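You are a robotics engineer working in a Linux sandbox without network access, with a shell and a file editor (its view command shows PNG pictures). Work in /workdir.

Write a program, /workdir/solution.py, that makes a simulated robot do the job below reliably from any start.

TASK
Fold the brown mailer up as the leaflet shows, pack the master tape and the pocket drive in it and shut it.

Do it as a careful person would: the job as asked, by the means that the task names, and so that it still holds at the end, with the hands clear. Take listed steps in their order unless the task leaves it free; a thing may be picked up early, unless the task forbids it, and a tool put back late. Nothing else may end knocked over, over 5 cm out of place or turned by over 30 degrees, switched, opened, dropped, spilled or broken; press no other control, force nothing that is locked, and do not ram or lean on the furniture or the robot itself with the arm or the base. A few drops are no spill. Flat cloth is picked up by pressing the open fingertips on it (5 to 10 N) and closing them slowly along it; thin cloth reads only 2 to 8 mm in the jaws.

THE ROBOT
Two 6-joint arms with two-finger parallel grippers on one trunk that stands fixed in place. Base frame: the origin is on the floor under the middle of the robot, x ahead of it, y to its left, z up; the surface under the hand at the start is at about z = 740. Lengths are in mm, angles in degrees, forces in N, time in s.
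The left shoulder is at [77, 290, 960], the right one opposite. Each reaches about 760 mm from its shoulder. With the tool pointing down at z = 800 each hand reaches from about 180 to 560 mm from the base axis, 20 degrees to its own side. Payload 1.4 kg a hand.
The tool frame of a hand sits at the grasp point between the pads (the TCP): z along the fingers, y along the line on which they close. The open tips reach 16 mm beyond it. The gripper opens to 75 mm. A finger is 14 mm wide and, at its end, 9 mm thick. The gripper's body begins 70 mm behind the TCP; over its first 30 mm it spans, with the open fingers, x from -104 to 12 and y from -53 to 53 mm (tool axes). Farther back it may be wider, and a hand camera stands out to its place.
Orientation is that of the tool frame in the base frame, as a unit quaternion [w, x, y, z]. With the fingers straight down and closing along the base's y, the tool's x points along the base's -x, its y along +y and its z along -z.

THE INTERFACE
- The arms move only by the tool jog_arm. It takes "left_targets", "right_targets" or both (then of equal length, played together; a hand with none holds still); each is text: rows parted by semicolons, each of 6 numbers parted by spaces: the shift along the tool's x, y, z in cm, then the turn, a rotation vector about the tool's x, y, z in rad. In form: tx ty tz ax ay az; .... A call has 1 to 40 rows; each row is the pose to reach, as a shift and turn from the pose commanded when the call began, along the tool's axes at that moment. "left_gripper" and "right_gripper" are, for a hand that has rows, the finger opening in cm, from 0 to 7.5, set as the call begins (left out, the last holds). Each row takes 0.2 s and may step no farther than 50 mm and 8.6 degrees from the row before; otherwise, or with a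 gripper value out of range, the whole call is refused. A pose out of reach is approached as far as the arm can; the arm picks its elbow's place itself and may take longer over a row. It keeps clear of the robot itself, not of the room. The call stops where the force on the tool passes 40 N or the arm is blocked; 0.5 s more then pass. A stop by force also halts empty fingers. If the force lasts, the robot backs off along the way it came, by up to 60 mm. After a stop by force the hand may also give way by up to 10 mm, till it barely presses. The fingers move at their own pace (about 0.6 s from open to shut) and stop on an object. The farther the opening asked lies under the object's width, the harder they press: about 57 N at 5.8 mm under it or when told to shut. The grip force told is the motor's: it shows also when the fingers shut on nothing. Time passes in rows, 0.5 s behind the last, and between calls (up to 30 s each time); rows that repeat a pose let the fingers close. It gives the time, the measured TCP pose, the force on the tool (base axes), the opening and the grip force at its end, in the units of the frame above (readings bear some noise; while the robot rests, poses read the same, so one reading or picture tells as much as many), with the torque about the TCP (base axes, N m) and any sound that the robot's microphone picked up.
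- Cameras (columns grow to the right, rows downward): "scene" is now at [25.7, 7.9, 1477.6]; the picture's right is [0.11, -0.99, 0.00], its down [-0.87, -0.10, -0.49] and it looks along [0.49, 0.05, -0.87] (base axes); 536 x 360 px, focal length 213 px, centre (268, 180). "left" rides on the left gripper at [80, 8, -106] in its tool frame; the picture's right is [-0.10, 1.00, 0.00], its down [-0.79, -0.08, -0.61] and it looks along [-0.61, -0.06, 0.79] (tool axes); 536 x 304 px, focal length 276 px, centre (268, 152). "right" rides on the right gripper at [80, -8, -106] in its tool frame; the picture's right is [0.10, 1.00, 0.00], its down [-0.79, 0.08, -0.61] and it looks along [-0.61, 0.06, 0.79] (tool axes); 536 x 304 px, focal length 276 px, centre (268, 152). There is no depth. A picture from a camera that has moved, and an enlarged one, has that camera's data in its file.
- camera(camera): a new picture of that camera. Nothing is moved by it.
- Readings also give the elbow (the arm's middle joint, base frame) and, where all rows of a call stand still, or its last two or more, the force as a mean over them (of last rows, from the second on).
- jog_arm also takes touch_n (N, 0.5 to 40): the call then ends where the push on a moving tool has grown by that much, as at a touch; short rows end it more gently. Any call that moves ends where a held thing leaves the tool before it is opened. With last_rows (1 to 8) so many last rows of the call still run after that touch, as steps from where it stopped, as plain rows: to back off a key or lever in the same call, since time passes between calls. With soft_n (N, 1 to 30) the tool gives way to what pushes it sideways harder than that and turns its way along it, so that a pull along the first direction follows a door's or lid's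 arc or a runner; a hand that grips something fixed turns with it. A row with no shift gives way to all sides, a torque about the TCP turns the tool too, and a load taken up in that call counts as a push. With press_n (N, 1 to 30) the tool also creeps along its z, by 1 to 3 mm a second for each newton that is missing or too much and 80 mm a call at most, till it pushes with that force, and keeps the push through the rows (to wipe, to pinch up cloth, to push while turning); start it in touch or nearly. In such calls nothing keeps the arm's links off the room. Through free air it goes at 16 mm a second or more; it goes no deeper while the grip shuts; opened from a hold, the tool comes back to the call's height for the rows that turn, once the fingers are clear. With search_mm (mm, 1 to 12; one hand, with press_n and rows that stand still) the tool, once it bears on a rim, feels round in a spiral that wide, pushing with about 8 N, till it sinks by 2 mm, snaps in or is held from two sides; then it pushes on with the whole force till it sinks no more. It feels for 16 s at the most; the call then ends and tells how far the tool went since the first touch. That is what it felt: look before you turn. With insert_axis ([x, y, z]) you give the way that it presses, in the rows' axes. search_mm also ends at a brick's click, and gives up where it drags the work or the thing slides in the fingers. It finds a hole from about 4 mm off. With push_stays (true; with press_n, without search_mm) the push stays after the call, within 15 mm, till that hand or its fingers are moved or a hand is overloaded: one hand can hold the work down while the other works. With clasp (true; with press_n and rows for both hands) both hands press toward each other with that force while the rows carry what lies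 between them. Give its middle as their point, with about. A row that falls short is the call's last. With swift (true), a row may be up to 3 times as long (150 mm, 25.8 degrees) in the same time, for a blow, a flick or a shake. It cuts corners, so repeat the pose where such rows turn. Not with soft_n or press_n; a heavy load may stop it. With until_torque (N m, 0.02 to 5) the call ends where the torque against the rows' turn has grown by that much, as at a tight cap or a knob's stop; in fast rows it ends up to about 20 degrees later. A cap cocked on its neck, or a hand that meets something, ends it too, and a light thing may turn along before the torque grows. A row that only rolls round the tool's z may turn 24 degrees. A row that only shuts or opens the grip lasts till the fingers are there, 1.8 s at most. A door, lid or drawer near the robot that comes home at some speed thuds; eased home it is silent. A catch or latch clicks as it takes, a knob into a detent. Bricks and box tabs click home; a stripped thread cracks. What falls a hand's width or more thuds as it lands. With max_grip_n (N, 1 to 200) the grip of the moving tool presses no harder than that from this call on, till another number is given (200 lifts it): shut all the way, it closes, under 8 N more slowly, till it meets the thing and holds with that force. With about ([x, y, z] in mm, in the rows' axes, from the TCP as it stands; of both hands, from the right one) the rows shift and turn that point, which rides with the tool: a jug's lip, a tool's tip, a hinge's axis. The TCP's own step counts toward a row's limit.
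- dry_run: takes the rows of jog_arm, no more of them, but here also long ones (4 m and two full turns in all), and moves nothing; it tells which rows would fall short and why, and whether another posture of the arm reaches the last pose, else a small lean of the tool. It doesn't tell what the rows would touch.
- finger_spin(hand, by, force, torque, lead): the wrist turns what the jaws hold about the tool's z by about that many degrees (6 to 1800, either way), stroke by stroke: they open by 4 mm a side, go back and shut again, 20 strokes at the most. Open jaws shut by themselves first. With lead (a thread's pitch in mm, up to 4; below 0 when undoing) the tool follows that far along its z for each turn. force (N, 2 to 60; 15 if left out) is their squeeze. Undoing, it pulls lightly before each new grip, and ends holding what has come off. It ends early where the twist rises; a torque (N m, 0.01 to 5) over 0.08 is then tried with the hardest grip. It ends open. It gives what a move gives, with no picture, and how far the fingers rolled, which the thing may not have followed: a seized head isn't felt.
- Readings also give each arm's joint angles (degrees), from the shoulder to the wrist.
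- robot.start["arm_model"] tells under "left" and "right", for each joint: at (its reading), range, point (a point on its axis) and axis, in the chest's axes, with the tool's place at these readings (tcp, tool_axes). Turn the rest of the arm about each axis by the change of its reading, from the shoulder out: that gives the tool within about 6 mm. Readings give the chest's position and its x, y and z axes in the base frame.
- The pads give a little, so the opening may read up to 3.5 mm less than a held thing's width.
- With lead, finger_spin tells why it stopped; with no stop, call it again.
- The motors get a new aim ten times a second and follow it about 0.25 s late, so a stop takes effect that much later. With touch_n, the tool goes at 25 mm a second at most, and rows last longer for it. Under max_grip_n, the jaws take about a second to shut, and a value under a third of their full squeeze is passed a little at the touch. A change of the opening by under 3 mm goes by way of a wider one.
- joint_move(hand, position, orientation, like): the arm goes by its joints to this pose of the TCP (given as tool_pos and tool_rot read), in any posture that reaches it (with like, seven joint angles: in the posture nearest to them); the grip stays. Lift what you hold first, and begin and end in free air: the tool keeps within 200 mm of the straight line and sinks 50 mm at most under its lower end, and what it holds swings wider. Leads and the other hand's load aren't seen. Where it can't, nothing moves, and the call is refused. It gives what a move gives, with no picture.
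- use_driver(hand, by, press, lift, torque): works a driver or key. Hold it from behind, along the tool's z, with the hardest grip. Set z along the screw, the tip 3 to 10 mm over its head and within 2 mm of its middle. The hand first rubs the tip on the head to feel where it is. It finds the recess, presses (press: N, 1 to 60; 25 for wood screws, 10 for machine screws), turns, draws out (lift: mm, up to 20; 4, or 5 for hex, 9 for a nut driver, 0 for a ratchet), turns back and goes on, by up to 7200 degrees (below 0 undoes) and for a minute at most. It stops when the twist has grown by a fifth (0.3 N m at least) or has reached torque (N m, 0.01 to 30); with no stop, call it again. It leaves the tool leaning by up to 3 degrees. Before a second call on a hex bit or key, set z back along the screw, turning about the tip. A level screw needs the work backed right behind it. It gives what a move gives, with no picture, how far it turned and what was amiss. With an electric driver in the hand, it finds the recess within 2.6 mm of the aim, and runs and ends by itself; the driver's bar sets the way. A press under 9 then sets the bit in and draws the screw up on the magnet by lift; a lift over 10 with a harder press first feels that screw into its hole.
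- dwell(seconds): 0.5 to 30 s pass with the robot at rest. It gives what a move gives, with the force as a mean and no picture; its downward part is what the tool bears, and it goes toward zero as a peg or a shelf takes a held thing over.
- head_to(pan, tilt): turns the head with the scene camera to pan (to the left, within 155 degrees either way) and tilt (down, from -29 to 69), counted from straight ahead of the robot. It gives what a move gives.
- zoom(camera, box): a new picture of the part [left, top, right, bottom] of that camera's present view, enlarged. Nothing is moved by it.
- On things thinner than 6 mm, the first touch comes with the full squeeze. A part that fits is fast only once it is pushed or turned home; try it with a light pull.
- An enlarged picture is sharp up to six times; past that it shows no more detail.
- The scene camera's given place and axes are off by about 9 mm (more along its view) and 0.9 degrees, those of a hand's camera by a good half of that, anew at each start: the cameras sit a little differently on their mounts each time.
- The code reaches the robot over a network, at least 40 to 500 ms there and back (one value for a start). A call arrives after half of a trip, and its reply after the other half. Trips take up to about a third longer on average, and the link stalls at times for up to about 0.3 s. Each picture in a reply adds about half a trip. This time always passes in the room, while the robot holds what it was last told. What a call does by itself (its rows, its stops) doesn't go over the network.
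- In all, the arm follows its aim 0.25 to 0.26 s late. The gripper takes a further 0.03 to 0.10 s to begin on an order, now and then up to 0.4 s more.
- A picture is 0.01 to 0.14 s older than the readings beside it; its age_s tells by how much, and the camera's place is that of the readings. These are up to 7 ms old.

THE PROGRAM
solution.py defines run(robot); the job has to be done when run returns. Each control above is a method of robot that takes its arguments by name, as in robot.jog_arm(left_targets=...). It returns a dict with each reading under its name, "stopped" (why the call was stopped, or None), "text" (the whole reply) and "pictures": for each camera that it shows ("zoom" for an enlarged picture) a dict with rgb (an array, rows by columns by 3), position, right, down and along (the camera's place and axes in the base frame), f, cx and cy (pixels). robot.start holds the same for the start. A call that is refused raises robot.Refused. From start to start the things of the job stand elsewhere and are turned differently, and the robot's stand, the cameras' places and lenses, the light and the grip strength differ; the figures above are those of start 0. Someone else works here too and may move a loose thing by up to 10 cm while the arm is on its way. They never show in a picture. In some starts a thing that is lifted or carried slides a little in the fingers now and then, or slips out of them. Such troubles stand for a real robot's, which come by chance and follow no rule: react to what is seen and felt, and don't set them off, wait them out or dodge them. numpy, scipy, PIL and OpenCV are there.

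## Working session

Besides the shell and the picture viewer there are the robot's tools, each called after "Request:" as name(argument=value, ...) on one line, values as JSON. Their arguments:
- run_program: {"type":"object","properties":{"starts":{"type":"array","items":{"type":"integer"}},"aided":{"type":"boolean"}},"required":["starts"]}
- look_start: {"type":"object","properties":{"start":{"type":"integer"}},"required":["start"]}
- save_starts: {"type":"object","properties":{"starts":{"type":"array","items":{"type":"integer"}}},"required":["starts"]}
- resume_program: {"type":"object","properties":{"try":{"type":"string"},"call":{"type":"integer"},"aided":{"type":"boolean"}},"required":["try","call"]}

Start 0 reads:
time_s: 0.0
left_tool_pos: [304.4, 136.1, 956.9]
left_tool_rot: [0.0, 0.0, 1.0, -0.002]
left_contact_force: [0.0, -0.9, -0.6]
left_wrist_torque: [-0.01, 0.01, 0.04]
left_opening: 74.9
left_grasp_force: 0.0
left_joint angles: [29.5, 13.1, 0.0, 95.2, 71.6, 89.8, 29.5]
left_elbow: [128.4, 259.4, 1212.8]
right_tool_pos: [309.0, -124.4, 956.3]
right_tool_rot: [-0.001, -0.001, 1.0, 0.003]
right_contact_force: [0.0, 0.1, -0.5]
right_wrist_torque: [0.01, 0.01, -0.01]
right_opening: 74.9
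right_grasp_force: 0.0
right_joint angles: [30.8, 15.3, 0.0, 92.6, 72.0, 89.7, 30.7]
right_elbow: [137.9, -253.7, 1216.2]
chest position: [-0.1, -0.0, 959.9]
chest axes: [[1.0, 0.0, 0.0], [0.0, 1.0, 0.0], [0.0, 0.0, 1.0]]
head pan, tilt: [6.3, 60.7]
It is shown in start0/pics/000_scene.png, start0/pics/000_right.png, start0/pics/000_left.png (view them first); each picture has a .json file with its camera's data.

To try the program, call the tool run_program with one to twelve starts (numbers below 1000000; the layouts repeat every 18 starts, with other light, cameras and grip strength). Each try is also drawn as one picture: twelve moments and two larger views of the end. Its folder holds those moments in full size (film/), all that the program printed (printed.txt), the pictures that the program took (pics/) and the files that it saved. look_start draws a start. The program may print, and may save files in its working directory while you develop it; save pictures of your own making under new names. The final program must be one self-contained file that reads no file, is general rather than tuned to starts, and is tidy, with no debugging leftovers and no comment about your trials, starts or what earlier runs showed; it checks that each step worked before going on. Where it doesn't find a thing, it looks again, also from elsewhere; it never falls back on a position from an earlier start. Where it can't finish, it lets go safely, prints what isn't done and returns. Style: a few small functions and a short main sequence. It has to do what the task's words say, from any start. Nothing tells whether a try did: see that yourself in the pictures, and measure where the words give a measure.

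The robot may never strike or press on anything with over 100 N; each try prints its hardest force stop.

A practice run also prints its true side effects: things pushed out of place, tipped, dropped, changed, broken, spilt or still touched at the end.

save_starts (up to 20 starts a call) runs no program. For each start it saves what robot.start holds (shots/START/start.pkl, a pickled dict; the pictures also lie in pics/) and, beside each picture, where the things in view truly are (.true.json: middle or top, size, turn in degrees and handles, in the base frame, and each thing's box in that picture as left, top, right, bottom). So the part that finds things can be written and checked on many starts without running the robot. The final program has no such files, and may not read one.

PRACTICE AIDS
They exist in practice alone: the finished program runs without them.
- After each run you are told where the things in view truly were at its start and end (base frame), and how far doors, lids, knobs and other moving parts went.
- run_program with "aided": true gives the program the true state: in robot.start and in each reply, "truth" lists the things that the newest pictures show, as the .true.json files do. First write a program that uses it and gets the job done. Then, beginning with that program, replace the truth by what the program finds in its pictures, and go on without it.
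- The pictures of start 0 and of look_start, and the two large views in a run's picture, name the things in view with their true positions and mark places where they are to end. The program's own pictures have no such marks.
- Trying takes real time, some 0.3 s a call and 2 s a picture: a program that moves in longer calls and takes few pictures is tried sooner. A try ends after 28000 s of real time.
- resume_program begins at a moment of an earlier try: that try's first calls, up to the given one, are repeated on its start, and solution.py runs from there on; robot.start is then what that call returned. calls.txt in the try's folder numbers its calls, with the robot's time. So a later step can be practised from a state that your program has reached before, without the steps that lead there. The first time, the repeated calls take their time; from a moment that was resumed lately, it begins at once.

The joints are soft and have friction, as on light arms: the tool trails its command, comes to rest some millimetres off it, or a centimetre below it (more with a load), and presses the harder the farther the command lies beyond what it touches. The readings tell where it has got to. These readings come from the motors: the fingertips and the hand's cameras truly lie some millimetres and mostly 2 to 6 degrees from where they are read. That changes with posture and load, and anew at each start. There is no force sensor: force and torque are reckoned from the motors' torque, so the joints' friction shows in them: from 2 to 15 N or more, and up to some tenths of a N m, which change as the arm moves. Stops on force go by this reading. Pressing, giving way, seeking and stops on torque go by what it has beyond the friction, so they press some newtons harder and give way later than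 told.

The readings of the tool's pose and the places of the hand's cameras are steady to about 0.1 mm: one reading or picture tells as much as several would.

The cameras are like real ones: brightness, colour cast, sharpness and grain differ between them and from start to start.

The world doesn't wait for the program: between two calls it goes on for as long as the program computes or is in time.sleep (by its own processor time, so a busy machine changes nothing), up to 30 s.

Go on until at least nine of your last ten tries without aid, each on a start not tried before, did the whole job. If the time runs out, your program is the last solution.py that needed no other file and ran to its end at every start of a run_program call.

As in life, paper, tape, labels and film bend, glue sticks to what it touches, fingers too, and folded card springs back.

```bash
cd /workdir; ls -laR . | head -50; cat start0/pics/*.json; nproc; free -g; python3 -c "import numpy, scipy, cv2, PIL; print(numpy.__version__, scipy.__version__, cv2.__version__, PIL.__version__)"
```

```text
.:
total 16
drwxr-xr-x  4 agent agent 4096 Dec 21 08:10 .
drwxr-xr-x 22 root  root  4096 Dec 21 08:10 ..
drwxr-xr-x  2 agent agent 4096 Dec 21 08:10 pics
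drwxr-xr-x  3 agent agent 4096 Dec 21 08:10 start0

./pics:
total 8
drwxr-xr-x 2 agent agent 4096 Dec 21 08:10 .
drwxr-xr-x 4 agent agent 4096 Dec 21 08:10 ..

./start0:
total 12
drwxr-xr-x 3 agent agent 4096 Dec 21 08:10 .
drwxr-xr-x 4 agent agent 4096 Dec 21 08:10 ..
drwxr-xr-x 2 agent agent 4096 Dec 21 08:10 pics

./start0/pics:
total 720
drwxr-xr-x 2 agent agent   4096 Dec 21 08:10 .
drwxr-xr-x 3 agent agent   4096 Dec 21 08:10 ..
-rw-r--r-- 1 agent agent    195 Jan  1  1970 000_left.json
-rw-r--r-- 1 agent agent 209924 Jan  1  1970 000_left.png
-rw-r--r-- 1 agent agent    195 Jan  1  1970 000_right.json
-rw-r--r-- 1 agent agent 221296 Jan  1  1970 000_right.png
-rw-r--r-- 1 agent agent    191 Jan  1  1970 000_scene.json
-rw-r--r-- 1 agent agent 275079 Jan  1  1970 000_scene.png
{"position": [225.5, 144.2, 1063.2], "right": [0.0993, 0.9951, -0.0036], "down": [0.7863, -0.0762, 0.613], "along": [0.6097, -0.0637, -0.79], "f": 276.2, "cx": 268.0, "cy": 152.0, "age_s": 0.036}{"position": [230.0, -133.3, 1061.4], "right": [-0.0975, 0.9952, 0.0049], "down": [0.7867, 0.074, 0.6128], "along": [0.6096, 0.0638, -0.7901], "f": 276.2, "cx": 268.0, "cy": 152.0, "age_s": 0.02}{"position": [25.7, 7.9, 1477.6], "right": [0.1104, -0.9939, 0.0], "down": [-0.8667, -0.0963, -0.4894], "along": [0.4864, 0.054, -0.8721], "f": 213.1, "cx": 268.0, "cy": 180.0, "age_s": 0.02}2
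               total        used        free      shared  buff/cache   available
Mem:               3           0           3           0           0           3
Swap:              0           0           0
2.3.5 1.16.1 4.12.0 12.3.0
```

View /workdir/start0/pics/000_scene.png

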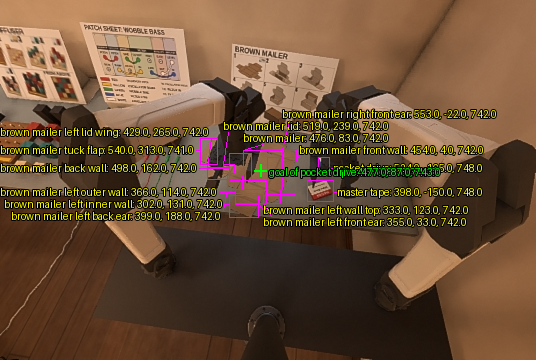

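View /workdir/start0/pics/000_right.png

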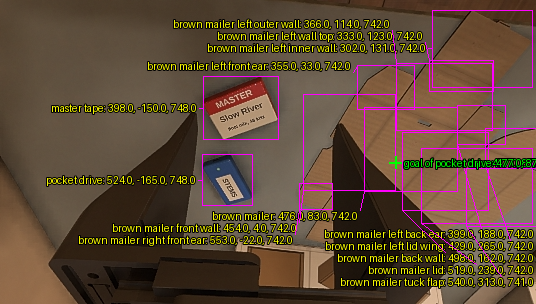

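View /workdir/start0/pics/000_left.png

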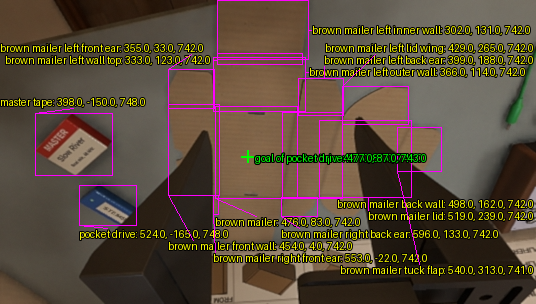

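Request:
save_starts(starts=[0,1,2,3,4,5,6,7,8,9,10,11,12,13,14,15,16,17])

```text
shots/0: start.pkl, pics/000_scene.true.json, pics/000_right.true.json, pics/000_left.true.json
shots/1: start.pkl, pics/000_scene.true.json, pics/000_right.true.json, pics/000_left.true.json
shots/2: start.pkl, pics/000_scene.true.json, pics/000_right.true.json, pics/000_left.true.json
shots/3: start.pkl, pics/000_scene.true.json, pics/000_right.true.json, pics/000_left.true.json
shots/4: start.pkl, pics/000_scene.true.json, pics/000_right.true.json, pics/000_left.true.json
shots/5: start.pkl, pics/000_scene.true.json, pics/000_right.true.json, pics/000_left.true.json
shots/6: start.pkl, pics/000_scene.true.json, pics/000_right.true.json, pics/000_left.true.json
shots/7: start.pkl, pics/000_scene.true.json, pics/000_right.true.json, pics/000_left.true.json
shots/8: start.pkl, pics/000_scene.true.json, pics/000_right.true.json, pics/000_left.true.json
shots/9: start.pkl, pics/000_scene.true.json, pics/000_right.true.json, pics/000_left.true.json
shots/10: start.pkl, pics/000_scene.true.json, pics/000_right.true.json, pics/000_left.true.json
shots/11: start.pkl, pics/000_scene.true.json, pics/000_right.true.json, pics/000_left.true.json
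shots/12: start.pkl, pics/000_scene.true.json, pics/000_right.true.json, pics/000_left.true.json
shots/13: start.pkl, pics/000_scene.true.json, pics/000_right.true.json, pics/000_left.true.json
shots/14: start.pkl, pics/000_scene.true.json, pics/000_right.true.json, pics/000_left.true.json
shots/15: start.pkl, pics/000_scene.true.json, pics/000_right.true.json, pics/000_left.true.json
shots/16: start.pkl, pics/000_scene.true.json, pics/000_right.true.json, pics/000_left.true.json
shots/17: start.pkl, pics/000_scene.true.json, pics/000_right.true.json, pics/000_left.true.json
```

```bash
cd /workdir; ls -R shots/0; cat shots/0/pics/000_left.true.json; echo; python3 -c "
import pickle
d=pickle.load(open('shots/0/start.pkl','rb'))
for k,v in d.items():
    if k=='pictures':
        for c,p in v.items(): print(c,{a:(b if a!='rgb' else b.shape) for a,b in p.items()})
    else: print(k,repr(v))
"
```

```text
shots/0:
pics
start.pkl

shots/0/pics:
000_left.json
000_left.png
000_left.true.json
000_right.json
000_right.png
000_right.true.json
000_scene.json
000_scene.png
000_scene.true.json
{"time_s": 0.0, "things": [{"name": "brown mailer", "centre": [476.0, 83.0, 742.0], "size": [166.0, 103.0, 3.0], "yaw": -16.0, "tilt": 0, "foot_top_z": [740.0, 743.0], "box": [215, 106, 297, 198]}, {"name": "master tape", "centre": [398.0, -150.0, 748.0], "size": [80.0, 58.0, 17.0], "yaw": 117.0, "tilt": 0, "foot_top_z": [740.0, 757.0], "box": [35, 113, 112, 175]}, {"name": "brown mailer inside", "top": [477.0, 87.0, 743.0], "size": [122.0, 76.0], "yaw": -16.0}, {"name": "pocket drive", "centre": [524.0, -165.0, 748.0], "size": [88.0, 46.0, 16.0], "yaw": 25.0, "tilt": 0, "foot_top_z": [740.0, 756.0], "box": [79, 185, 136, 225]}, {"name": "brown mailer left inner wall", "centre": [302.0, 131.0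, 742.0], "handles": [[280.0, 137.0, 742.0]], "moves": "turns", "axis": [0.27, 0.96, 0.0], "pivot": [330.0, 123.0, 742.0], "now": -0.0, "shut_open": [90.0, 0.0], "box": [217, 0, 308, 59]}, {"name": "brown mailer left wall top", "centre": [333.0, 123.0, 742.0], "moves": "turns", "axis": [0.27, 0.96, 0.0], "pivot": [337.0, 122.0, 742.0], "now": -0.0, "shut_open": [90.0, 0.0], "box": [217, 53, 302, 64]}, {"name": "brown mailer left outer wall", "centre": [366.0, 114.0, 742.0], "moves": "turns", "axis": [0.27, 0.96, 0.0], "pivot": [395.0, 105.0, 742.0], "now": -0.0, "shut_open": [90.0, 0.0], "box": [213, 57, 305, 111]}, {"name": "brown mailer left back ear", "centre": [399.0, 188.0, 742.0], "handles": [[381.0, 189.0, 742.0]], "moves": "turns", "axis": [0.27, 0.96, 0.0], "pivot": [421.0, 184.0, 742.0], "now": -0.0, "shut_open": [90.0, 0.0], "box": [298, 78, 343, 115]}, {"name": "brown mailer left front ear", "centre": [355.0, 33.0, 742.0], "handles": [[340.0, 41.0, 742.0]], "moves": "turns", "axis": [0.27, 0.96, 0.0], "pivot": [376.0, 25.0, 742.0], "now": -0.0, "shut_open": [90.0, 0.0], "box": [168, 69, 214, 108]}, {"name": "brown mailer left lid wing", "centre": [429.0, 265.0, 742.0], "handles": [[410.0, 280.0, 742.0]], "moves": "turns", "axis": [0.27, 0.96, 0.0], "pivot": [450.0, 257.0, 742.0], "now": -0.0, "shut_open": [90.0, 0.0], "box": [342, 86, 408, 124]}, {"name": "brown mailer back wall", "centre": [498.0, 162.0, 742.0], "moves": "turns", "axis": [0.96, -0.27, 0.0], "pivot": [490.0, 132.0, 742.0], "now": -0.0, "shut_open": [90.0, 0.0], "box": [282, 112, 342, 198]}, {"name": "brown mailer front wall", "centre": [454.0, 4.0, 742.0], "moves": "turns", "axis": [-0.96, 0.27, 0.0], "pivot": [462.0, 33.0, 742.0], "now": -0.0, "shut_open": [90.0, 0.0], "box": [168, 104, 219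, 195]}, {"name": "brown mailer lid", "centre": [519.0, 239.0, 742.0], "moves": "turns", "axis": [0.96, -0.27, 0.0], "pivot": [506.0, 191.0, 742.0], "now": 0.0, "shut_open": [90.0, 0.0], "box": [319, 120, 411, 197]}, {"name": "brown mailer right front ear", "centre": [553.0, -22.0, 742.0], "handles": [[570.0, -23.0, 742.0]], "moves": "turns", "axis": [-0.27, -0.96, 0.0], "pivot": [530.0, -18.0, 742.0], "now": -0.0, "shut_open": [90.0, 0.0], "box": [213, 195, 218, 214]}, {"name": "brown mailer right back ear", "centre": [596.0, 133.0, 742.0], "handles": [[611.0, 125.0, 742.0]], "moves": "turns", "axis": [-0.27, -0.96, 0.0], "pivot": [575.0, 141.0, 742.0], "now": -0.0, "shut_open": [90.0, 0.0], "box": [281, 197, 317, 216]}, {"name": "brown mailer tuck flap", "centre": [540.0, 313.0, 741.0], "handles": [[545.0, 332.0, 741.0]], "moves": "turns", "axis": [0.96, -0.27, 0.0], "pivot": [533.0, 287.0, 742.0], "now": 0.0, "shut_open": [90.0, 0.0], "box": [397, 127, 441, 171]}]}
stopped None
text 'time_s: 0.0\nleft_tool_pos: [304.4, 136.1, 956.9]\nleft_tool_rot: [0.0, 0.0, 1.0, -0.002]\nleft_contact_force: [0.0, -0.9, -0.6]\nleft_wrist_torque: [-0.01, 0.01, 0.04]\nleft_opening: 74.9\nleft_grasp_force: 0.0\nleft_joint angles: [29.5, 13.1, 0.0, 95.2, 71.6, 89.8, 29.5]\nleft_elbow: [128.4, 259.4, 1212.8]\nright_tool_pos: [309.0, -124.4, 956.3]\nright_tool_rot: [-0.001, -0.001, 1.0, 0.003]\nright_contact_force: [0.0, 0.1, -0.5]\nright_wrist_torque: [0.01, 0.01, -0.01]\nright_opening: 74.9\nright_grasp_force: 0.0\nright_joint angles: [30.8, 15.3, 0.0, 92.6, 72.0, 89.7, 30.7]\nright_elbow: [137.9, -253.7, 1216.2]\nchest position: [-0.1, -0.0, 959.9]\nchest axes: [[1.0, 0.0, 0.0], [0.0, 1.0, 0.0], [0.0, 0.0, 1.0]]\nhead pan, tilt: [6.3, 60.7]'
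time_s 0.0
left_tool_pos [304.4, 136.1, 956.9]
left_tool_rot [0.0, 0.0, 1.0, -0.002]
left_contact_force [0.0, -0.9, -0.6]
left_wrist_torque [-0.01, 0.01, 0.04]
left_opening 74.9
left_grasp_force 0.0
left_joint angles [29.5, 13.1, 0.0, 95.2, 71.6, 89.8, 29.5]
left_elbow [128.4, 259.4, 1212.8]
right_tool_pos [309.0, -124.4, 956.3]
right_tool_rot [-0.001, -0.001, 1.0, 0.003]
right_contact_force [0.0, 0.1, -0.5]
right_wrist_torque [0.01, 0.01, -0.01]
right_opening 74.9
right_grasp_force 0.0
right_joint angles [30.8, 15.3, 0.0, 92.6, 72.0, 89.7, 30.7]
right_elbow [137.9, -253.7, 1216.2]
chest position [-0.1, -0.0, 959.9]
chest axes [[1.0, 0.0, 0.0], [0.0, 1.0, 0.0], [0.0, 0.0, 1.0]]
head pan, tilt [6.3, 60.7]
scene {'position': array([  25.7,    7.9, 1477.6]), 'right': array([ 0.1104, -0.9939,  0.    ]), 'down': array([-0.8667, -0.0963, -0.4894]), 'along': array([ 0.4864,  0.054 , -0.8721]), 'f': 213.1, 'cx': 268.0, 'cy': 180.0, 'age_s': 0.02, 'rgb': (360, 536, 3)}
right {'position': array([ 230. , -133.3, 1061.4]), 'right': array([-0.0975,  0.9952,  0.0049]), 'down': array([0.7867, 0.074 , 0.6128]), 'along': array([ 0.6096,  0.0638, -0.7901]), 'f': 276.2, 'cx': 268.0, 'cy': 152.0, 'age_s': 0.02, 'rgb': (304, 536, 3)}
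left {'position': array([ 225.5,  144.2, 1063.2]), 'right': array([ 0.0993,  0.9951, -0.0036]), 'down': array([ 0.7863, -0.0762,  0.613 ]), 'along': array([ 0.6097, -0.0637, -0.79  ]), 'f': 276.2, 'cx': 268.0, 'cy': 152.0, 'age_s': 0.036, 'rgb': (304, 536, 3)}
arm_model {'left': {'at': [29.54, 13.13, 0.0, 95.18, 71.61, 89.8, 29.5], 'range': [[-148.0, 173.0], [-88.0, 118.0], [0.0, 0.0], [2.0, 175.0], [-88.0, 88.0], [2.0, 178.0], [-118.0, 118.0]], 'point': [[60.0, 300.0, -40.9], [77.4, 290.1, 0.0], [77.4, 290.1, 0.0], [129.6, 260.6, 257.1], [348.3, 136.6, 237.1], [382.8, 117.1, 163.1], [348.4, 136.4, 127.8]], 'axis': [[0.0, 0.0, -1.0], [0.493, 0.87, 0.0], [0.0, 0.0, 0.0], [0.493, 0.87, 0.0], [0.493, 0.87, 0.0], [0.87, -0.493, 0.0014], [0.0005, 0.0037, 1.0]], 'slides': [False, False, False, False, False, False, False], 'tcp': [304.4, 136.0, -3.2], 'tool_axes': [[-1.0, 0.0006, 0.0005], [0.0006, 1.0, -0.0037], [-0.0005, -0.0037, -1.0]]}, 'right': {'at': [30.79, 15.31, 0.0, 92.55, 72.04, 89.72, 30.73], 'range': [[-148.0, 173.0], [-88.0, 118.0], [0.0, 0.0], [2.0, 175.0], [-88.0, 88.0], [2.0, 178.0], [-118.0, 118.0]], 'point': [[60.0, -300.0, -40.9], [77.2, -289.7, 0.0], [77.2, -289.7, 0.0], [137.0, -254.1, 254.6], [353.2, -125.3, 236.6], [387.2, -105.0, 162.7], [353.3, -125.1, 127.3]], 'axis': [[0.0, 0.0, 1.0], [-0.5119, 0.8591, 0.0], [0.0, 0.0, 0.0], [-0.5119, 0.8591, 0.0], [-0.5119, 0.8591, 0.0], [-0.8591, -0.5119, -0.0018], [-0.001, 0.0051, -1.0]], 'slides': [False, False, False, False, False, False, False], 'tcp': [309.1, -124.4, -3.6], 'tool_axes': [[-1.0, -0.0009, 0.001], [-0.0009, 1.0, 0.0051], [-0.001, 0.0051, -1.0]]}}
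```

```bash
cd /workdir; python3 -c "
import json
for s in range(18):
    th={}
    for c in ['scene','left','right']:
        for t in json.load(open(f'shots/{s}/pics/000_{c}.true.json'))['things']: th[t['name']]=t
    print(s, end=' ')
    for n in ['brown mailer','master tape','pocket drive']:
        t=th.get(n)
        print(n[-6:], (t['centre'],t['size'],t['yaw']) if t else None, end=' | ')
    print([n for n in th if not n.startswith('brown') and n not in ('master tape','pocket drive')], th.get('brown mailer lid',{}).get('centre'))
"
python3 -c "
from PIL import Image
W=Image.new('RGB',(536*3,360*6))
for s in range(18):
    W.paste(Image.open(f'/workdir/shots/{s}/pics/000_scene.png'),((s%3)*536,(s//3)*360))
W.save('/workdir/pics/all_scene.png')
"
```

```text
0 mailer ([476.0, 83.0, 742.0], [166.0, 103.0, 3.0], -16.0) | r tape ([398.0, -150.0, 748.0], [80.0, 58.0, 17.0], 117.0) |  drive ([524.0, -165.0, 748.0], [88.0, 46.0, 16.0], 25.0) | [] [519.0, 239.0, 742.0]
1 mailer ([296.0, 113.0, 742.0], [166.0, 103.0, 3.0], 178.0) | r tape ([210.0, -247.0, 748.0], [80.0, 58.0, 17.0], 146.0) |  drive ([340.0, -332.0, 748.0], [88.0, 46.0, 16.0], -95.0) | [] [290.0, -49.0, 742.0]
2 mailer ([425.0, 170.0, 742.0], [166.0, 103.0, 3.0], -146.0) | r tape ([354.0, -300.0, 748.0], [80.0, 58.0, 17.0], 8.0) |  drive ([643.0, -224.0, 748.0], [88.0, 46.0, 16.0], -132.0) | [] [515.0, 35.0, 742.0]
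3 mailer ([311.0, 96.0, 742.0], [166.0, 103.0, 3.0], 54.0) | r tape ([423.0, -137.0, 748.0], [80.0, 58.0, 17.0], -99.0) |  drive ([607.0, 62.0, 748.0], [88.0, 46.0, 16.0], -12.0) | ['mailer leaflet'] [180.0, 192.0, 742.0]
4 mailer ([279.0, 92.0, 741.0], [166.0, 103.0, 3.0], -73.0) | r tape ([237.0, -158.0, 748.0], [80.0, 58.0, 17.0], -5.0) |  drive ([297.0, -307.0, 748.0], [88.0, 46.0, 16.0], -138.0) | [] [435.0, 138.0, 741.0]
5 mailer ([426.0, 34.0, 741.0], [166.0, 103.0, 3.0], -124.0) | r tape ([277.0, -155.0, 750.0], [80.0, 58.0, 17.0], 156.0) |  drive ([412.0, -221.0, 748.0], [88.0, 46.0, 16.0], 120.0) | ['green synth lead', 'green plug', 'red synth lead', 'red plug'] None
6 mailer ([357.0, 153.0, 741.0], [166.0, 103.0, 3.0], -126.0) | r tape ([305.0, -124.0, 748.0], [80.0, 58.0, 17.0], -37.0) |  drive ([491.0, -264.0, 748.0], [88.0, 46.0, 16.0], -94.0) | [] [488.0, 56.0, 741.0]
7 mailer ([436.0, 99.0, 742.0], [166.0, 103.0, 3.0], 4.0) | r tape ([427.0, -185.0, 748.0], [80.0, 58.0, 17.0], 63.0) |  drive ([292.0, -99.0, 748.0], [88.0, 46.0, 16.0], -133.0) | ['green synth lead', 'red synth lead', 'green plug', 'red plug', 'white plug'] None
8 mailer ([328.0, -68.0, 741.0], [166.0, 103.0, 3.0], -126.0) | r tape ([487.0, -168.0, 751.0], [80.0, 58.0, 17.0], -102.0) |  drive ([380.0, -296.0, 750.0], [88.0, 46.0, 16.0], 22.0) | [] None
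9 mailer ([417.0, 43.0, 742.0], [166.0, 103.0, 3.0], -104.0) | r tape ([460.0, -287.0, 748.0], [80.0, 58.0, 17.0], -110.0) |  drive ([560.0, -127.0, 750.0], [88.0, 46.0, 16.0], 159.0) | ['green synth lead', 'red synth lead', 'green plug', 'red plug'] None
10 mailer ([430.0, 68.0, 742.0], [166.0, 103.0, 3.0], -70.0) | r tape ([344.0, -147.0, 748.0], [80.0, 58.0, 17.0], 101.0) |  drive ([567.0, -172.0, 748.0], [88.0, 46.0, 16.0], -165.0) | ['green synth lead', 'red synth lead', 'green plug', 'red plug'] None
11 mailer ([358.0, 9.0, 742.0], [166.0, 103.0, 3.0], -103.0) | r tape ([479.0, -209.0, 748.0], [80.0, 58.0, 17.0], -95.0) |  drive ([378.0, -212.0, 750.0], [88.0, 46.0, 16.0], 63.0) | [] None
12 mailer ([378.0, 2.0, 741.0], [166.0, 103.0, 3.0], -80.0) | r tape ([363.0, -278.0, 748.0], [80.0, 58.0, 17.0], -73.0) |  drive ([552.0, -222.0, 748.0], [88.0, 46.0, 16.0], 9.0) | [] None
13 mailer ([320.0, -25.0, 741.0], [166.0, 103.0, 3.0], -101.0) | r tape ([331.0, -332.0, 748.0], [80.0, 58.0, 17.0], -162.0) |  drive ([508.0, -202.0, 750.0], [88.0, 46.0, 16.0], 137.0) | [] None
14 mailer ([364.0, 100.0, 742.0], [166.0, 103.0, 3.0], 28.0) | r tape ([298.0, -122.0, 748.0], [80.0, 58.0, 17.0], 127.0) |  drive ([498.0, -187.0, 748.0], [88.0, 46.0, 16.0], 101.0) | [] [288.0, 244.0, 742.0]
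15 mailer ([367.0, 123.0, 742.0], [166.0, 103.0, 3.0], -22.0) | r tape ([579.0, -128.0, 748.0], [80.0, 58.0, 17.0], 136.0) |  drive ([557.0, 59.0, 751.0], [88.0, 46.0, 16.0], -160.0) | [] [428.0, 274.0, 741.0]
16 mailer ([254.0, -24.0, 742.0], [166.0, 103.0, 3.0], -53.0) | r tape ([483.0, -112.0, 748.0], [80.0, 58.0, 17.0], -152.0) |  drive ([316.0, -208.0, 750.0], [88.0, 46.0, 16.0], 95.0) | [] [383.0, 74.0, 742.0]
17 mailer ([397.0, 154.0, 741.0], [166.0, 103.0, 3.0], -116.0) | r tape ([545.0, -265.0, 748.0], [80.0, 58.0, 17.0], -12.0) |  drive ([508.0, -141.0, 748.0], [88.0, 46.0, 16.0], -53.0) | [] None
```

View /workdir/pics/all_scene.png

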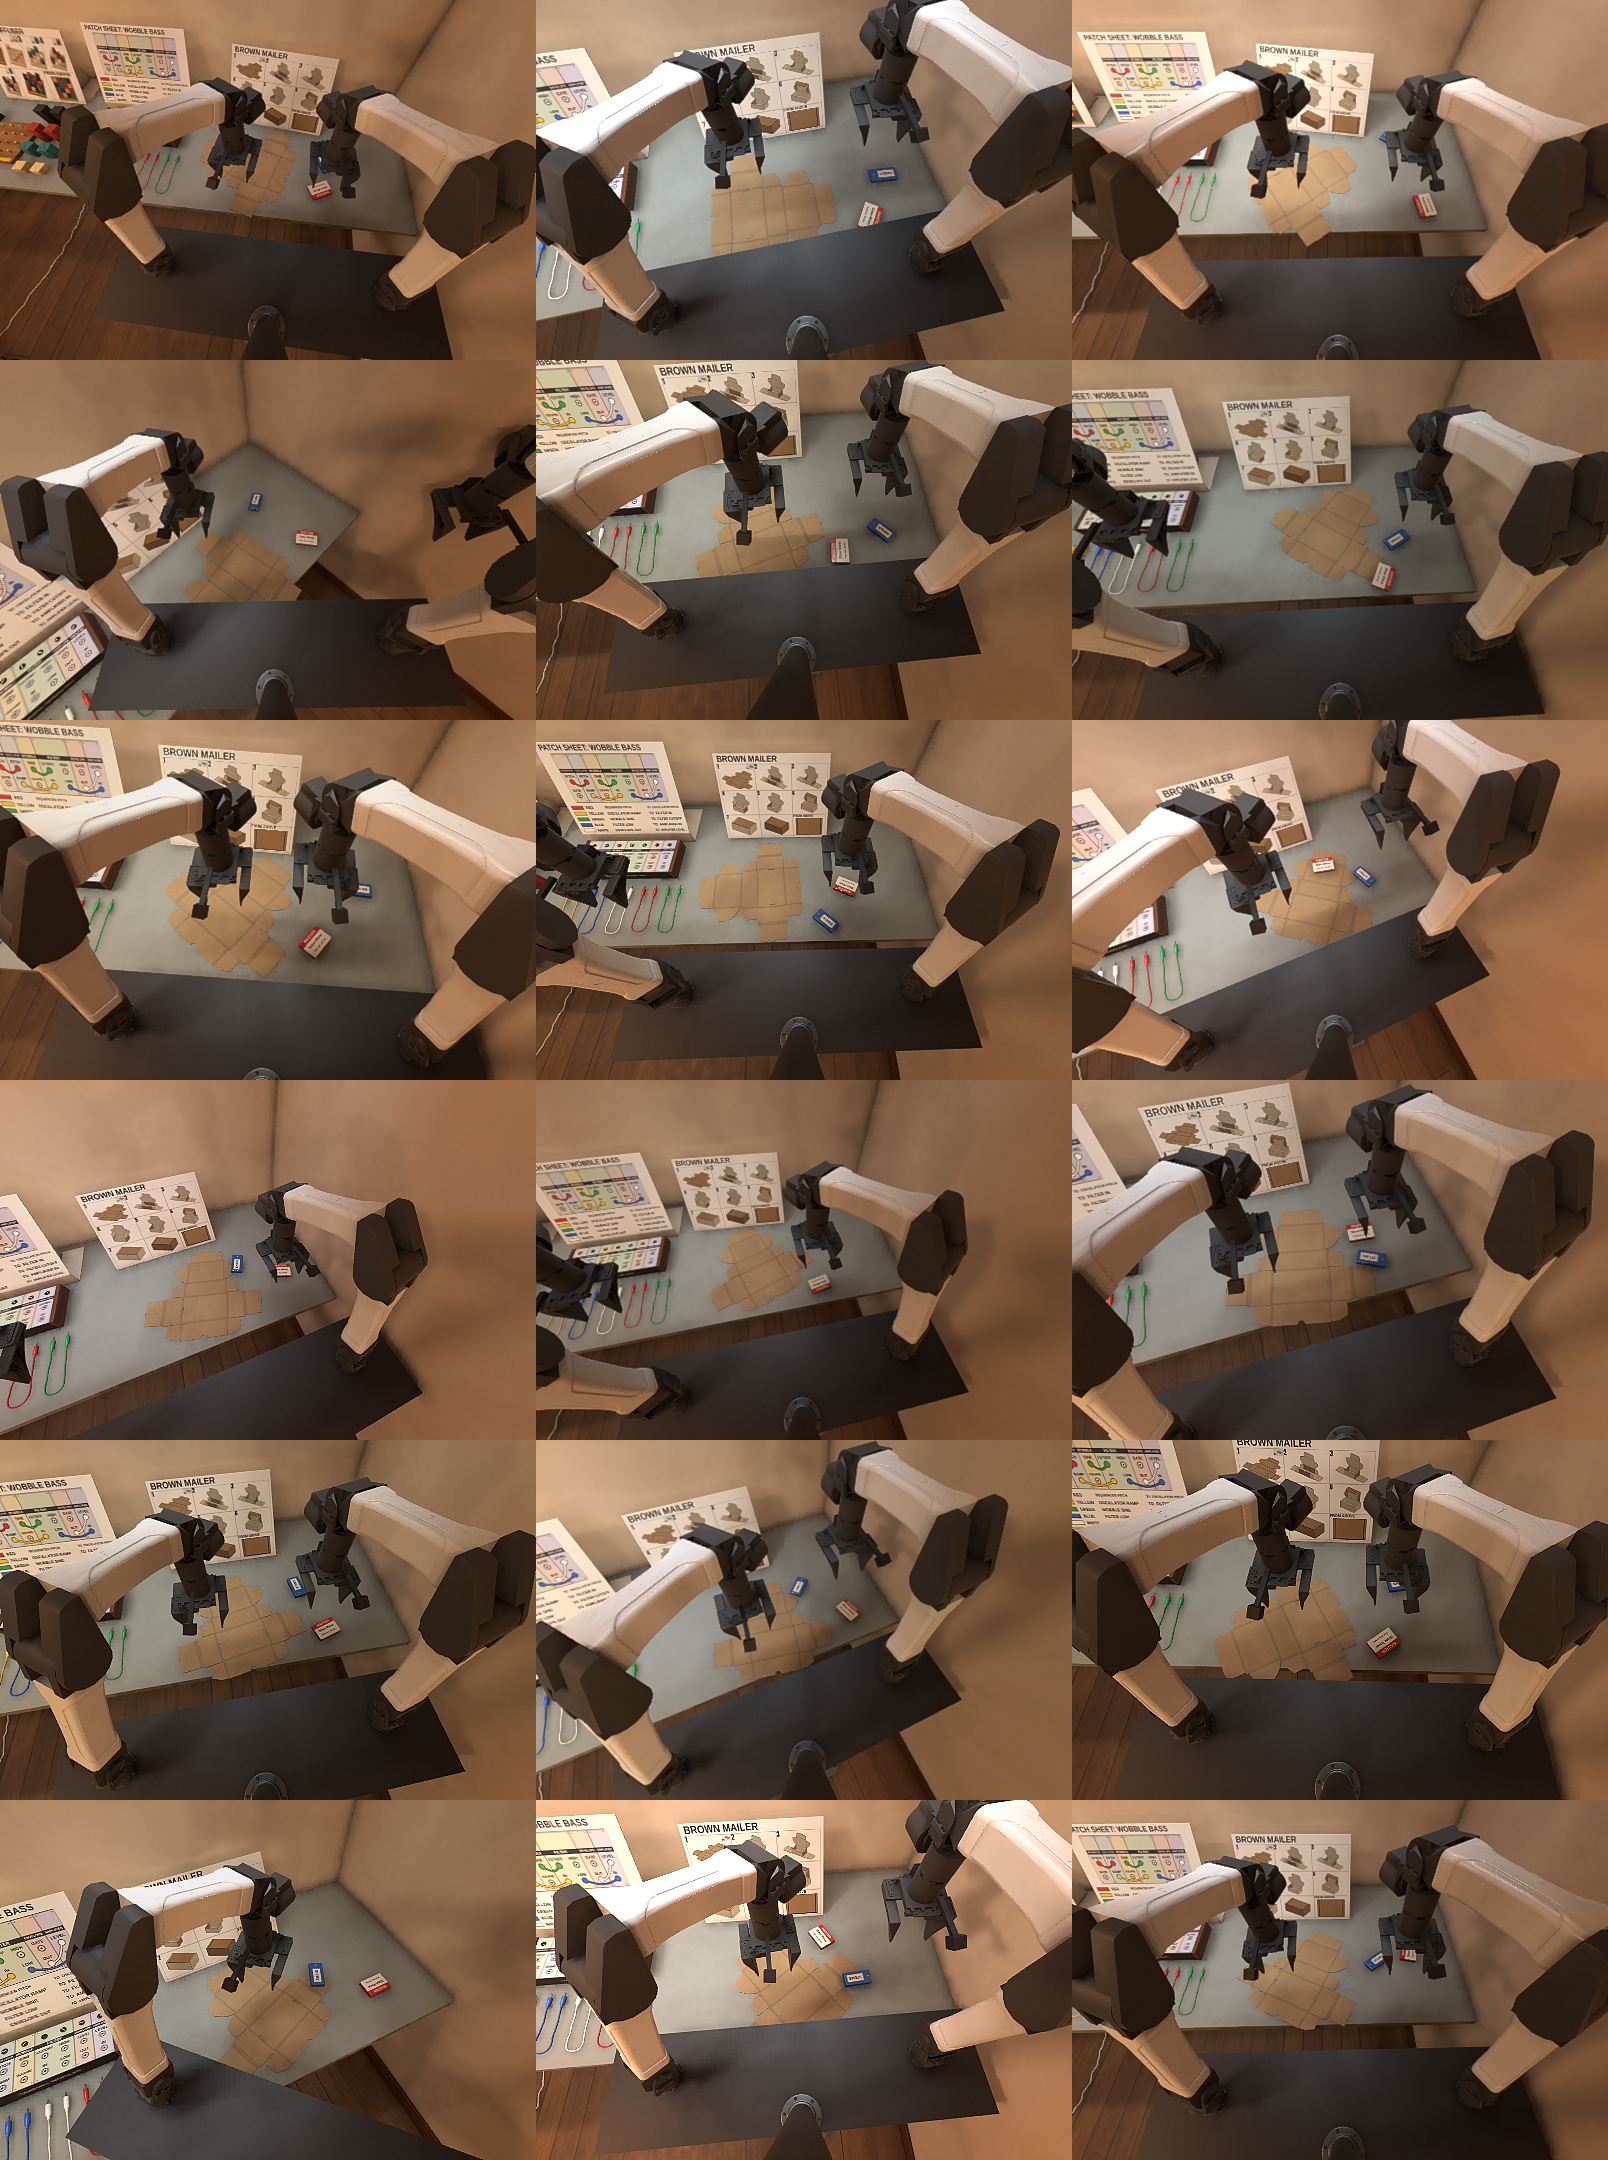

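```bash
cd /workdir; cat > solution.py <<'EOF'
from PIL import Image
def run(robot):
    for i,b in enumerate([[170,25,305,125],[175,45,245,85],[225,45,295,85],[175,65,245,105],[225,65,295,105],[175,85,245,125],[225,85,295,125],[150,115,290,225]]):
        r=robot.zoom(camera="scene",box=b)
        print(r["text"], r["pictures"]["zoom"]["rgb"].shape)
EOF
```

```text
(no output)
```

Request:
run_program(starts=[7])

```text
start 7: the program ran to its end; ended at 3 s after 8 calls; force stops 0; side effects: none; picture: runs/002_start7/film.png
truly, at the start (base frame, mm): brown mailer middle [436.0, 99.0, 742.0], turned 4.0 degrees; master tape middle [427.0, -185.0, 748.0], turned 63.0 degrees; brown mailer inside top [436.0, 103.0, 743.0], turned 4.0 degrees; pocket drive middle [292.0, -99.0, 748.0], turned -133.0 degrees; green synth lead middle [328.0, 462.0, 743.0]; red synth lead middle [328.0, 551.0, 743.0]; brown mailer left front ear middle [340.0, 11.0, 742.0], turned to -0.0 degrees (shut 90.0, open 0.0); green plug middle [423.0, 483.0, 746.0], turned -90.0 degrees; green plug middle [423.0, 441.0, 746.0], turned -90.0 degrees; red plug middle [423.0, 530.0, 746.0], turned -90.0 degrees; red plug middle [423.0, 572.0, 746.0], turned -90.0 degrees; brown mailer tuck flap middle [418.0, 337.0, 741.0], turned to 0.0 degrees (shut 90.0, open 0.0); brown mailer front wall middle [442.0, 18.0, 742.0], turned to -0.0 degrees (shut 90.0, open 0.0); white plug middle [424.0, 619.0, 746.0], turned -90.0 degrees; brown mailer left wall top middle [289.0, 88.0, 742.0], turned to -0.0 degrees (shut 90.0, open 0.0); brown mailer left lid wing middle [330.0, 254.0, 742.0], turned to -0.0 degrees (shut 90.0, open 0.0)
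truly, at the end (base frame, mm): brown mailer middle [436.0, 99.0, 742.0], turned 4.0 degrees; master tape middle [427.0, -185.0, 748.0], turned 63.0 degrees; brown mailer inside top [436.0, 103.0, 743.0], turned 4.0 degrees; pocket drive middle [292.0, -99.0, 748.0], turned -133.0 degrees; green synth lead middle [328.0, 462.0, 743.0]; red synth lead middle [328.0, 551.0, 743.0]; brown mailer left front ear middle [340.0, 11.0, 742.0], turned to -0.0 degrees (shut 90.0, open 0.0); green plug middle [423.0, 483.0, 746.0], turned -90.0 degrees; green plug middle [423.0, 441.0, 746.0], turned -90.0 degrees; red plug middle [423.0, 530.0, 746.0], turned -90.0 degrees; red plug middle [423.0, 572.0, 746.0], turned -90.0 degrees; brown mailer tuck flap middle [418.0, 337.0, 741.0], turned to 0.0 degrees (shut 90.0, open 0.0); brown mailer front wall middle [442.0, 18.0, 742.0], turned to -0.0 degrees (shut 90.0, open 0.0); white plug middle [424.0, 619.0, 746.0], turned -90.0 degrees; brown mailer left wall top middle [289.0, 88.0, 742.0], turned to -0.0 degrees (shut 90.0, open 0.0); brown mailer left lid wing middle [330.0, 254.0, 742.0], turned to -0.0 degrees (shut 90.0, open 0.0)
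truly, parts that move: brown mailer left front ear turns from 90 (shut) to 0 (open) degrees: -0 at the start, -0 to -0 on the way, -0 at the end; brown mailer tuck flap turns from 90 (shut) to 0 (open) degrees: 0 at the start, 0 to 0 on the way, 0 at the end; brown mailer front wall turns from 90 (shut) to 0 (open) degrees: -0 at the start, -0 to -0 on the way, -0 at the end; brown mailer left wall top turns from 90 (shut) to 0 (open) degrees: -0 at the start, -0 to -0 on the way, -0 at the end; brown mailer left lid wing turns from 90 (shut) to 0 (open) degrees: -0 at the start, -0 to -0 on the way, -0 at the end
3.60 times; it has an f, cx and cy of its own (360, 536, 3)
7.66 times; it has an f, cx and cy of its own (360, 536, 3)
7.66 times; it has an f, cx and cy of its own (360, 536, 3)
7.66 times; it has an f, cx and cy of its own (360, 536, 3)
7.66 times; it has an f, cx and cy of its own (360, 536, 3)
7.66 times; it has an f, cx and cy of its own (360, 536, 3)
7.66 times; it has an f, cx and cy of its own (360, 536, 3)
3.27 times; it has an f, cx and cy of its own (360, 536, 3)
```

```bash
cd /workdir; ls -R runs/002_start7; cat runs/002_start7/calls.txt; python3 -c "
from PIL import Image
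import glob
fs=sorted(glob.glob('runs/002_start7/pics/*zoom*.png'))
W=Image.new('RGB',(536*2*3//2,360*4*3//2))
for i,f in enumerate(fs[1:7]+[fs[0],fs[7]]):
    W.paste(Image.open(f).resize((804,540),Image.LANCZOS),((i%2)*804,(i//2)*540))
W.save('pics/leaf.png')
"
```

```text
runs/002_start7:
calls.txt
film
film.png
pics
printed.txt
solution.py

runs/002_start7/film:
00_0s.png
01_0s.png
02_0s.png
03_0s.png
04_0s.png
05_0s.png
06_3s.png
07_3s.png
08_3s.png
09_3s.png
10_3s.png
11_3s.png

runs/002_start7/pics:
000_left.json
000_left.png
000_right.json
000_right.png
000_scene.json
000_scene.png
001_zoom.json
001_zoom.png
002_zoom.json
002_zoom.png
003_zoom.json
003_zoom.png
004_zoom.json
004_zoom.png
005_zoom.json
005_zoom.png
006_zoom.json
006_zoom.png
007_zoom.json
007_zoom.png
008_zoom.json
008_zoom.png
1 0.1 s zoom
2 0.6 s zoom
3 0.9 s zoom
4 1.2 s zoom
5 1.5 s zoom
6 1.8 s zoom
7 2.1 s zoom
8 2.4 s zoom
```

View /workdir/pics/leaf.png

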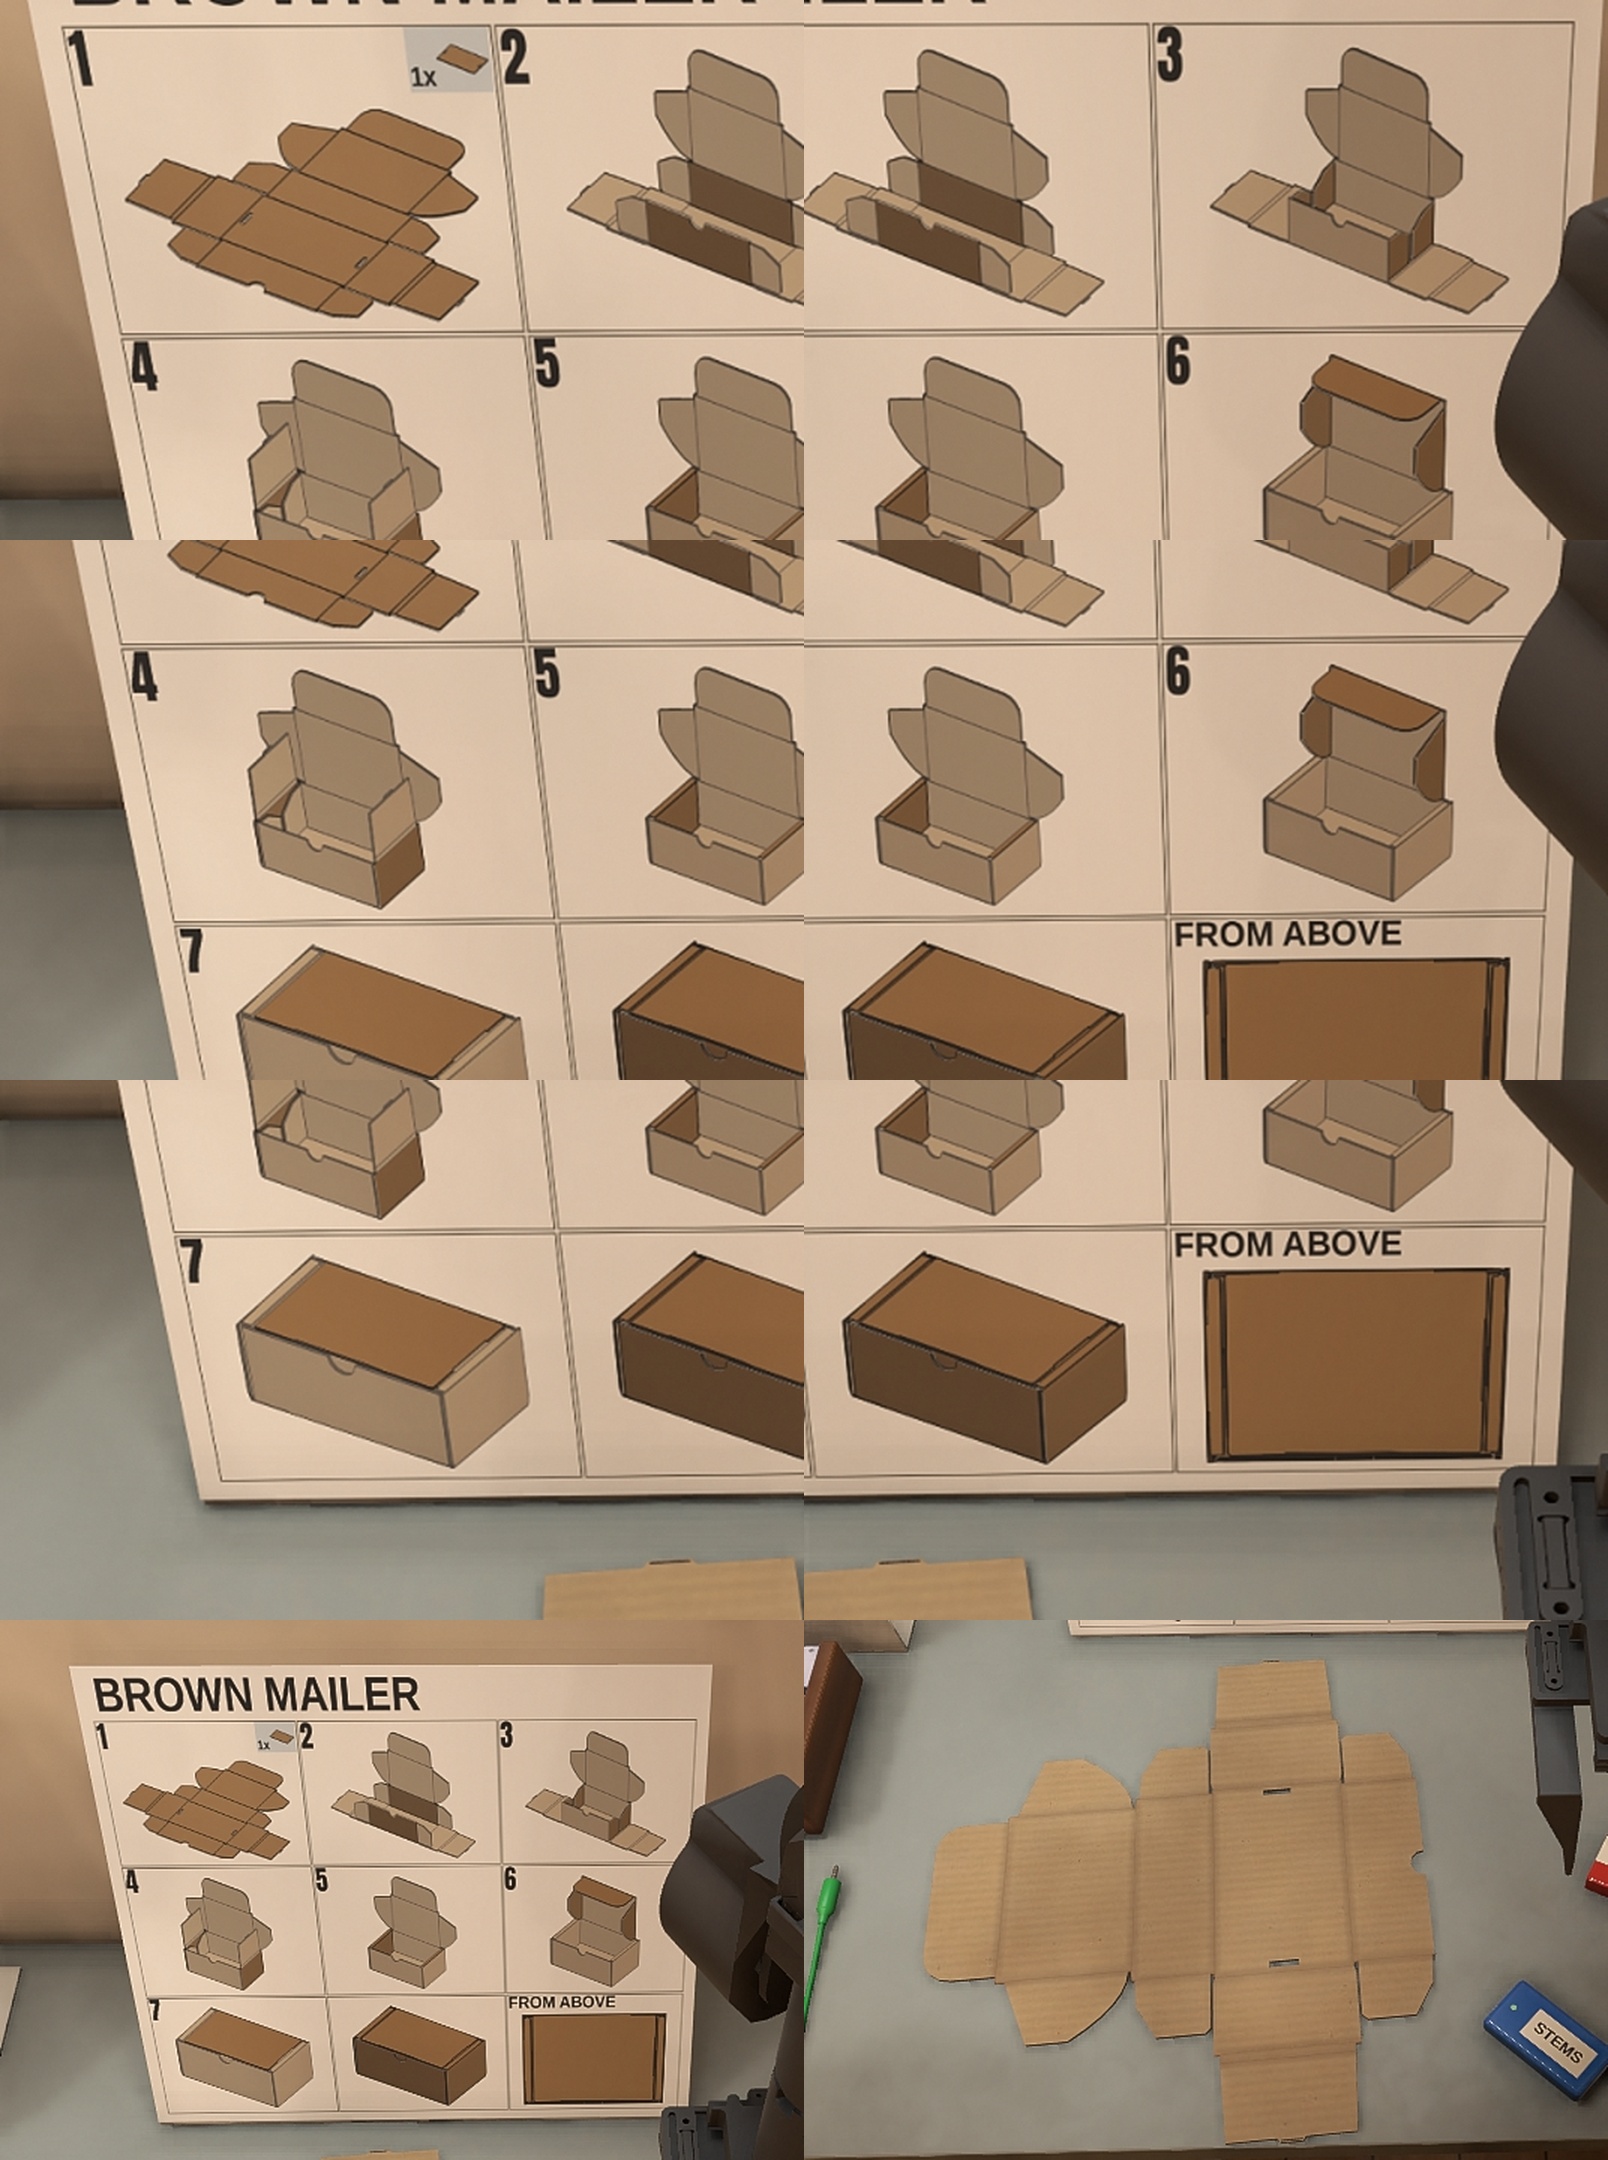

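```bash
cd /workdir; pip list 2>/dev/null | head -50; which gcc g++ cc; cat > solution.py <<'EOF'
import time, numpy as np
def show(r):
    print(r["text"]); print({k:(list(v.keys()) if k=="pictures" else "") for k,v in r.items()}); print('---')
def run(robot):
    print([a for a in dir(robot) if not a.startswith('_')])
    r=robot.jog_arm(right_targets="0 2 2 0 0 0; 0 4 4 0 0 0; 0 6 6 0 0 0;0 8 8 0 0 0",right_gripper=0)
    show(r)
    r=robot.dwell(seconds=1); show(r)
    r=robot.dry_run(right_targets="0 0 0 0 0.5 0; 0 0 0 0 1.4 0; 0 0 0 0 0 2.5"); show(r)
    r=robot.joint_move(hand="right",position=[330,-40,1000],orientation=[0,0,1,0]); show(r)
    robot.zoom(camera="scene",box=[230,90,380,220])
    r=robot.joint_move(hand="right",position=[330,-40,1000],orientation=[0,0.7071,0.7071,0]); show(r)
    robot.zoom(camera="scene",box=[200,90,380,220])
    r=robot.joint_move(hand="right",position=[330,40,1100],orientation=[0.5,-0.5,0.5,0.5]); show(r)
    robot.camera(camera="scene")
    robot.camera(camera="right")
EOF
```

```text
which: no gcc in (/usr/local/sbin:/usr/local/bin:/usr/sbin:/usr/bin:/sbin:/bin)
which: no g++ in (/usr/local/sbin:/usr/local/bin:/usr/sbin:/usr/bin:/sbin:/bin)
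which: no cc in (/usr/local/sbin:/usr/local/bin:/usr/sbin:/usr/bin:/sbin:/bin)
```

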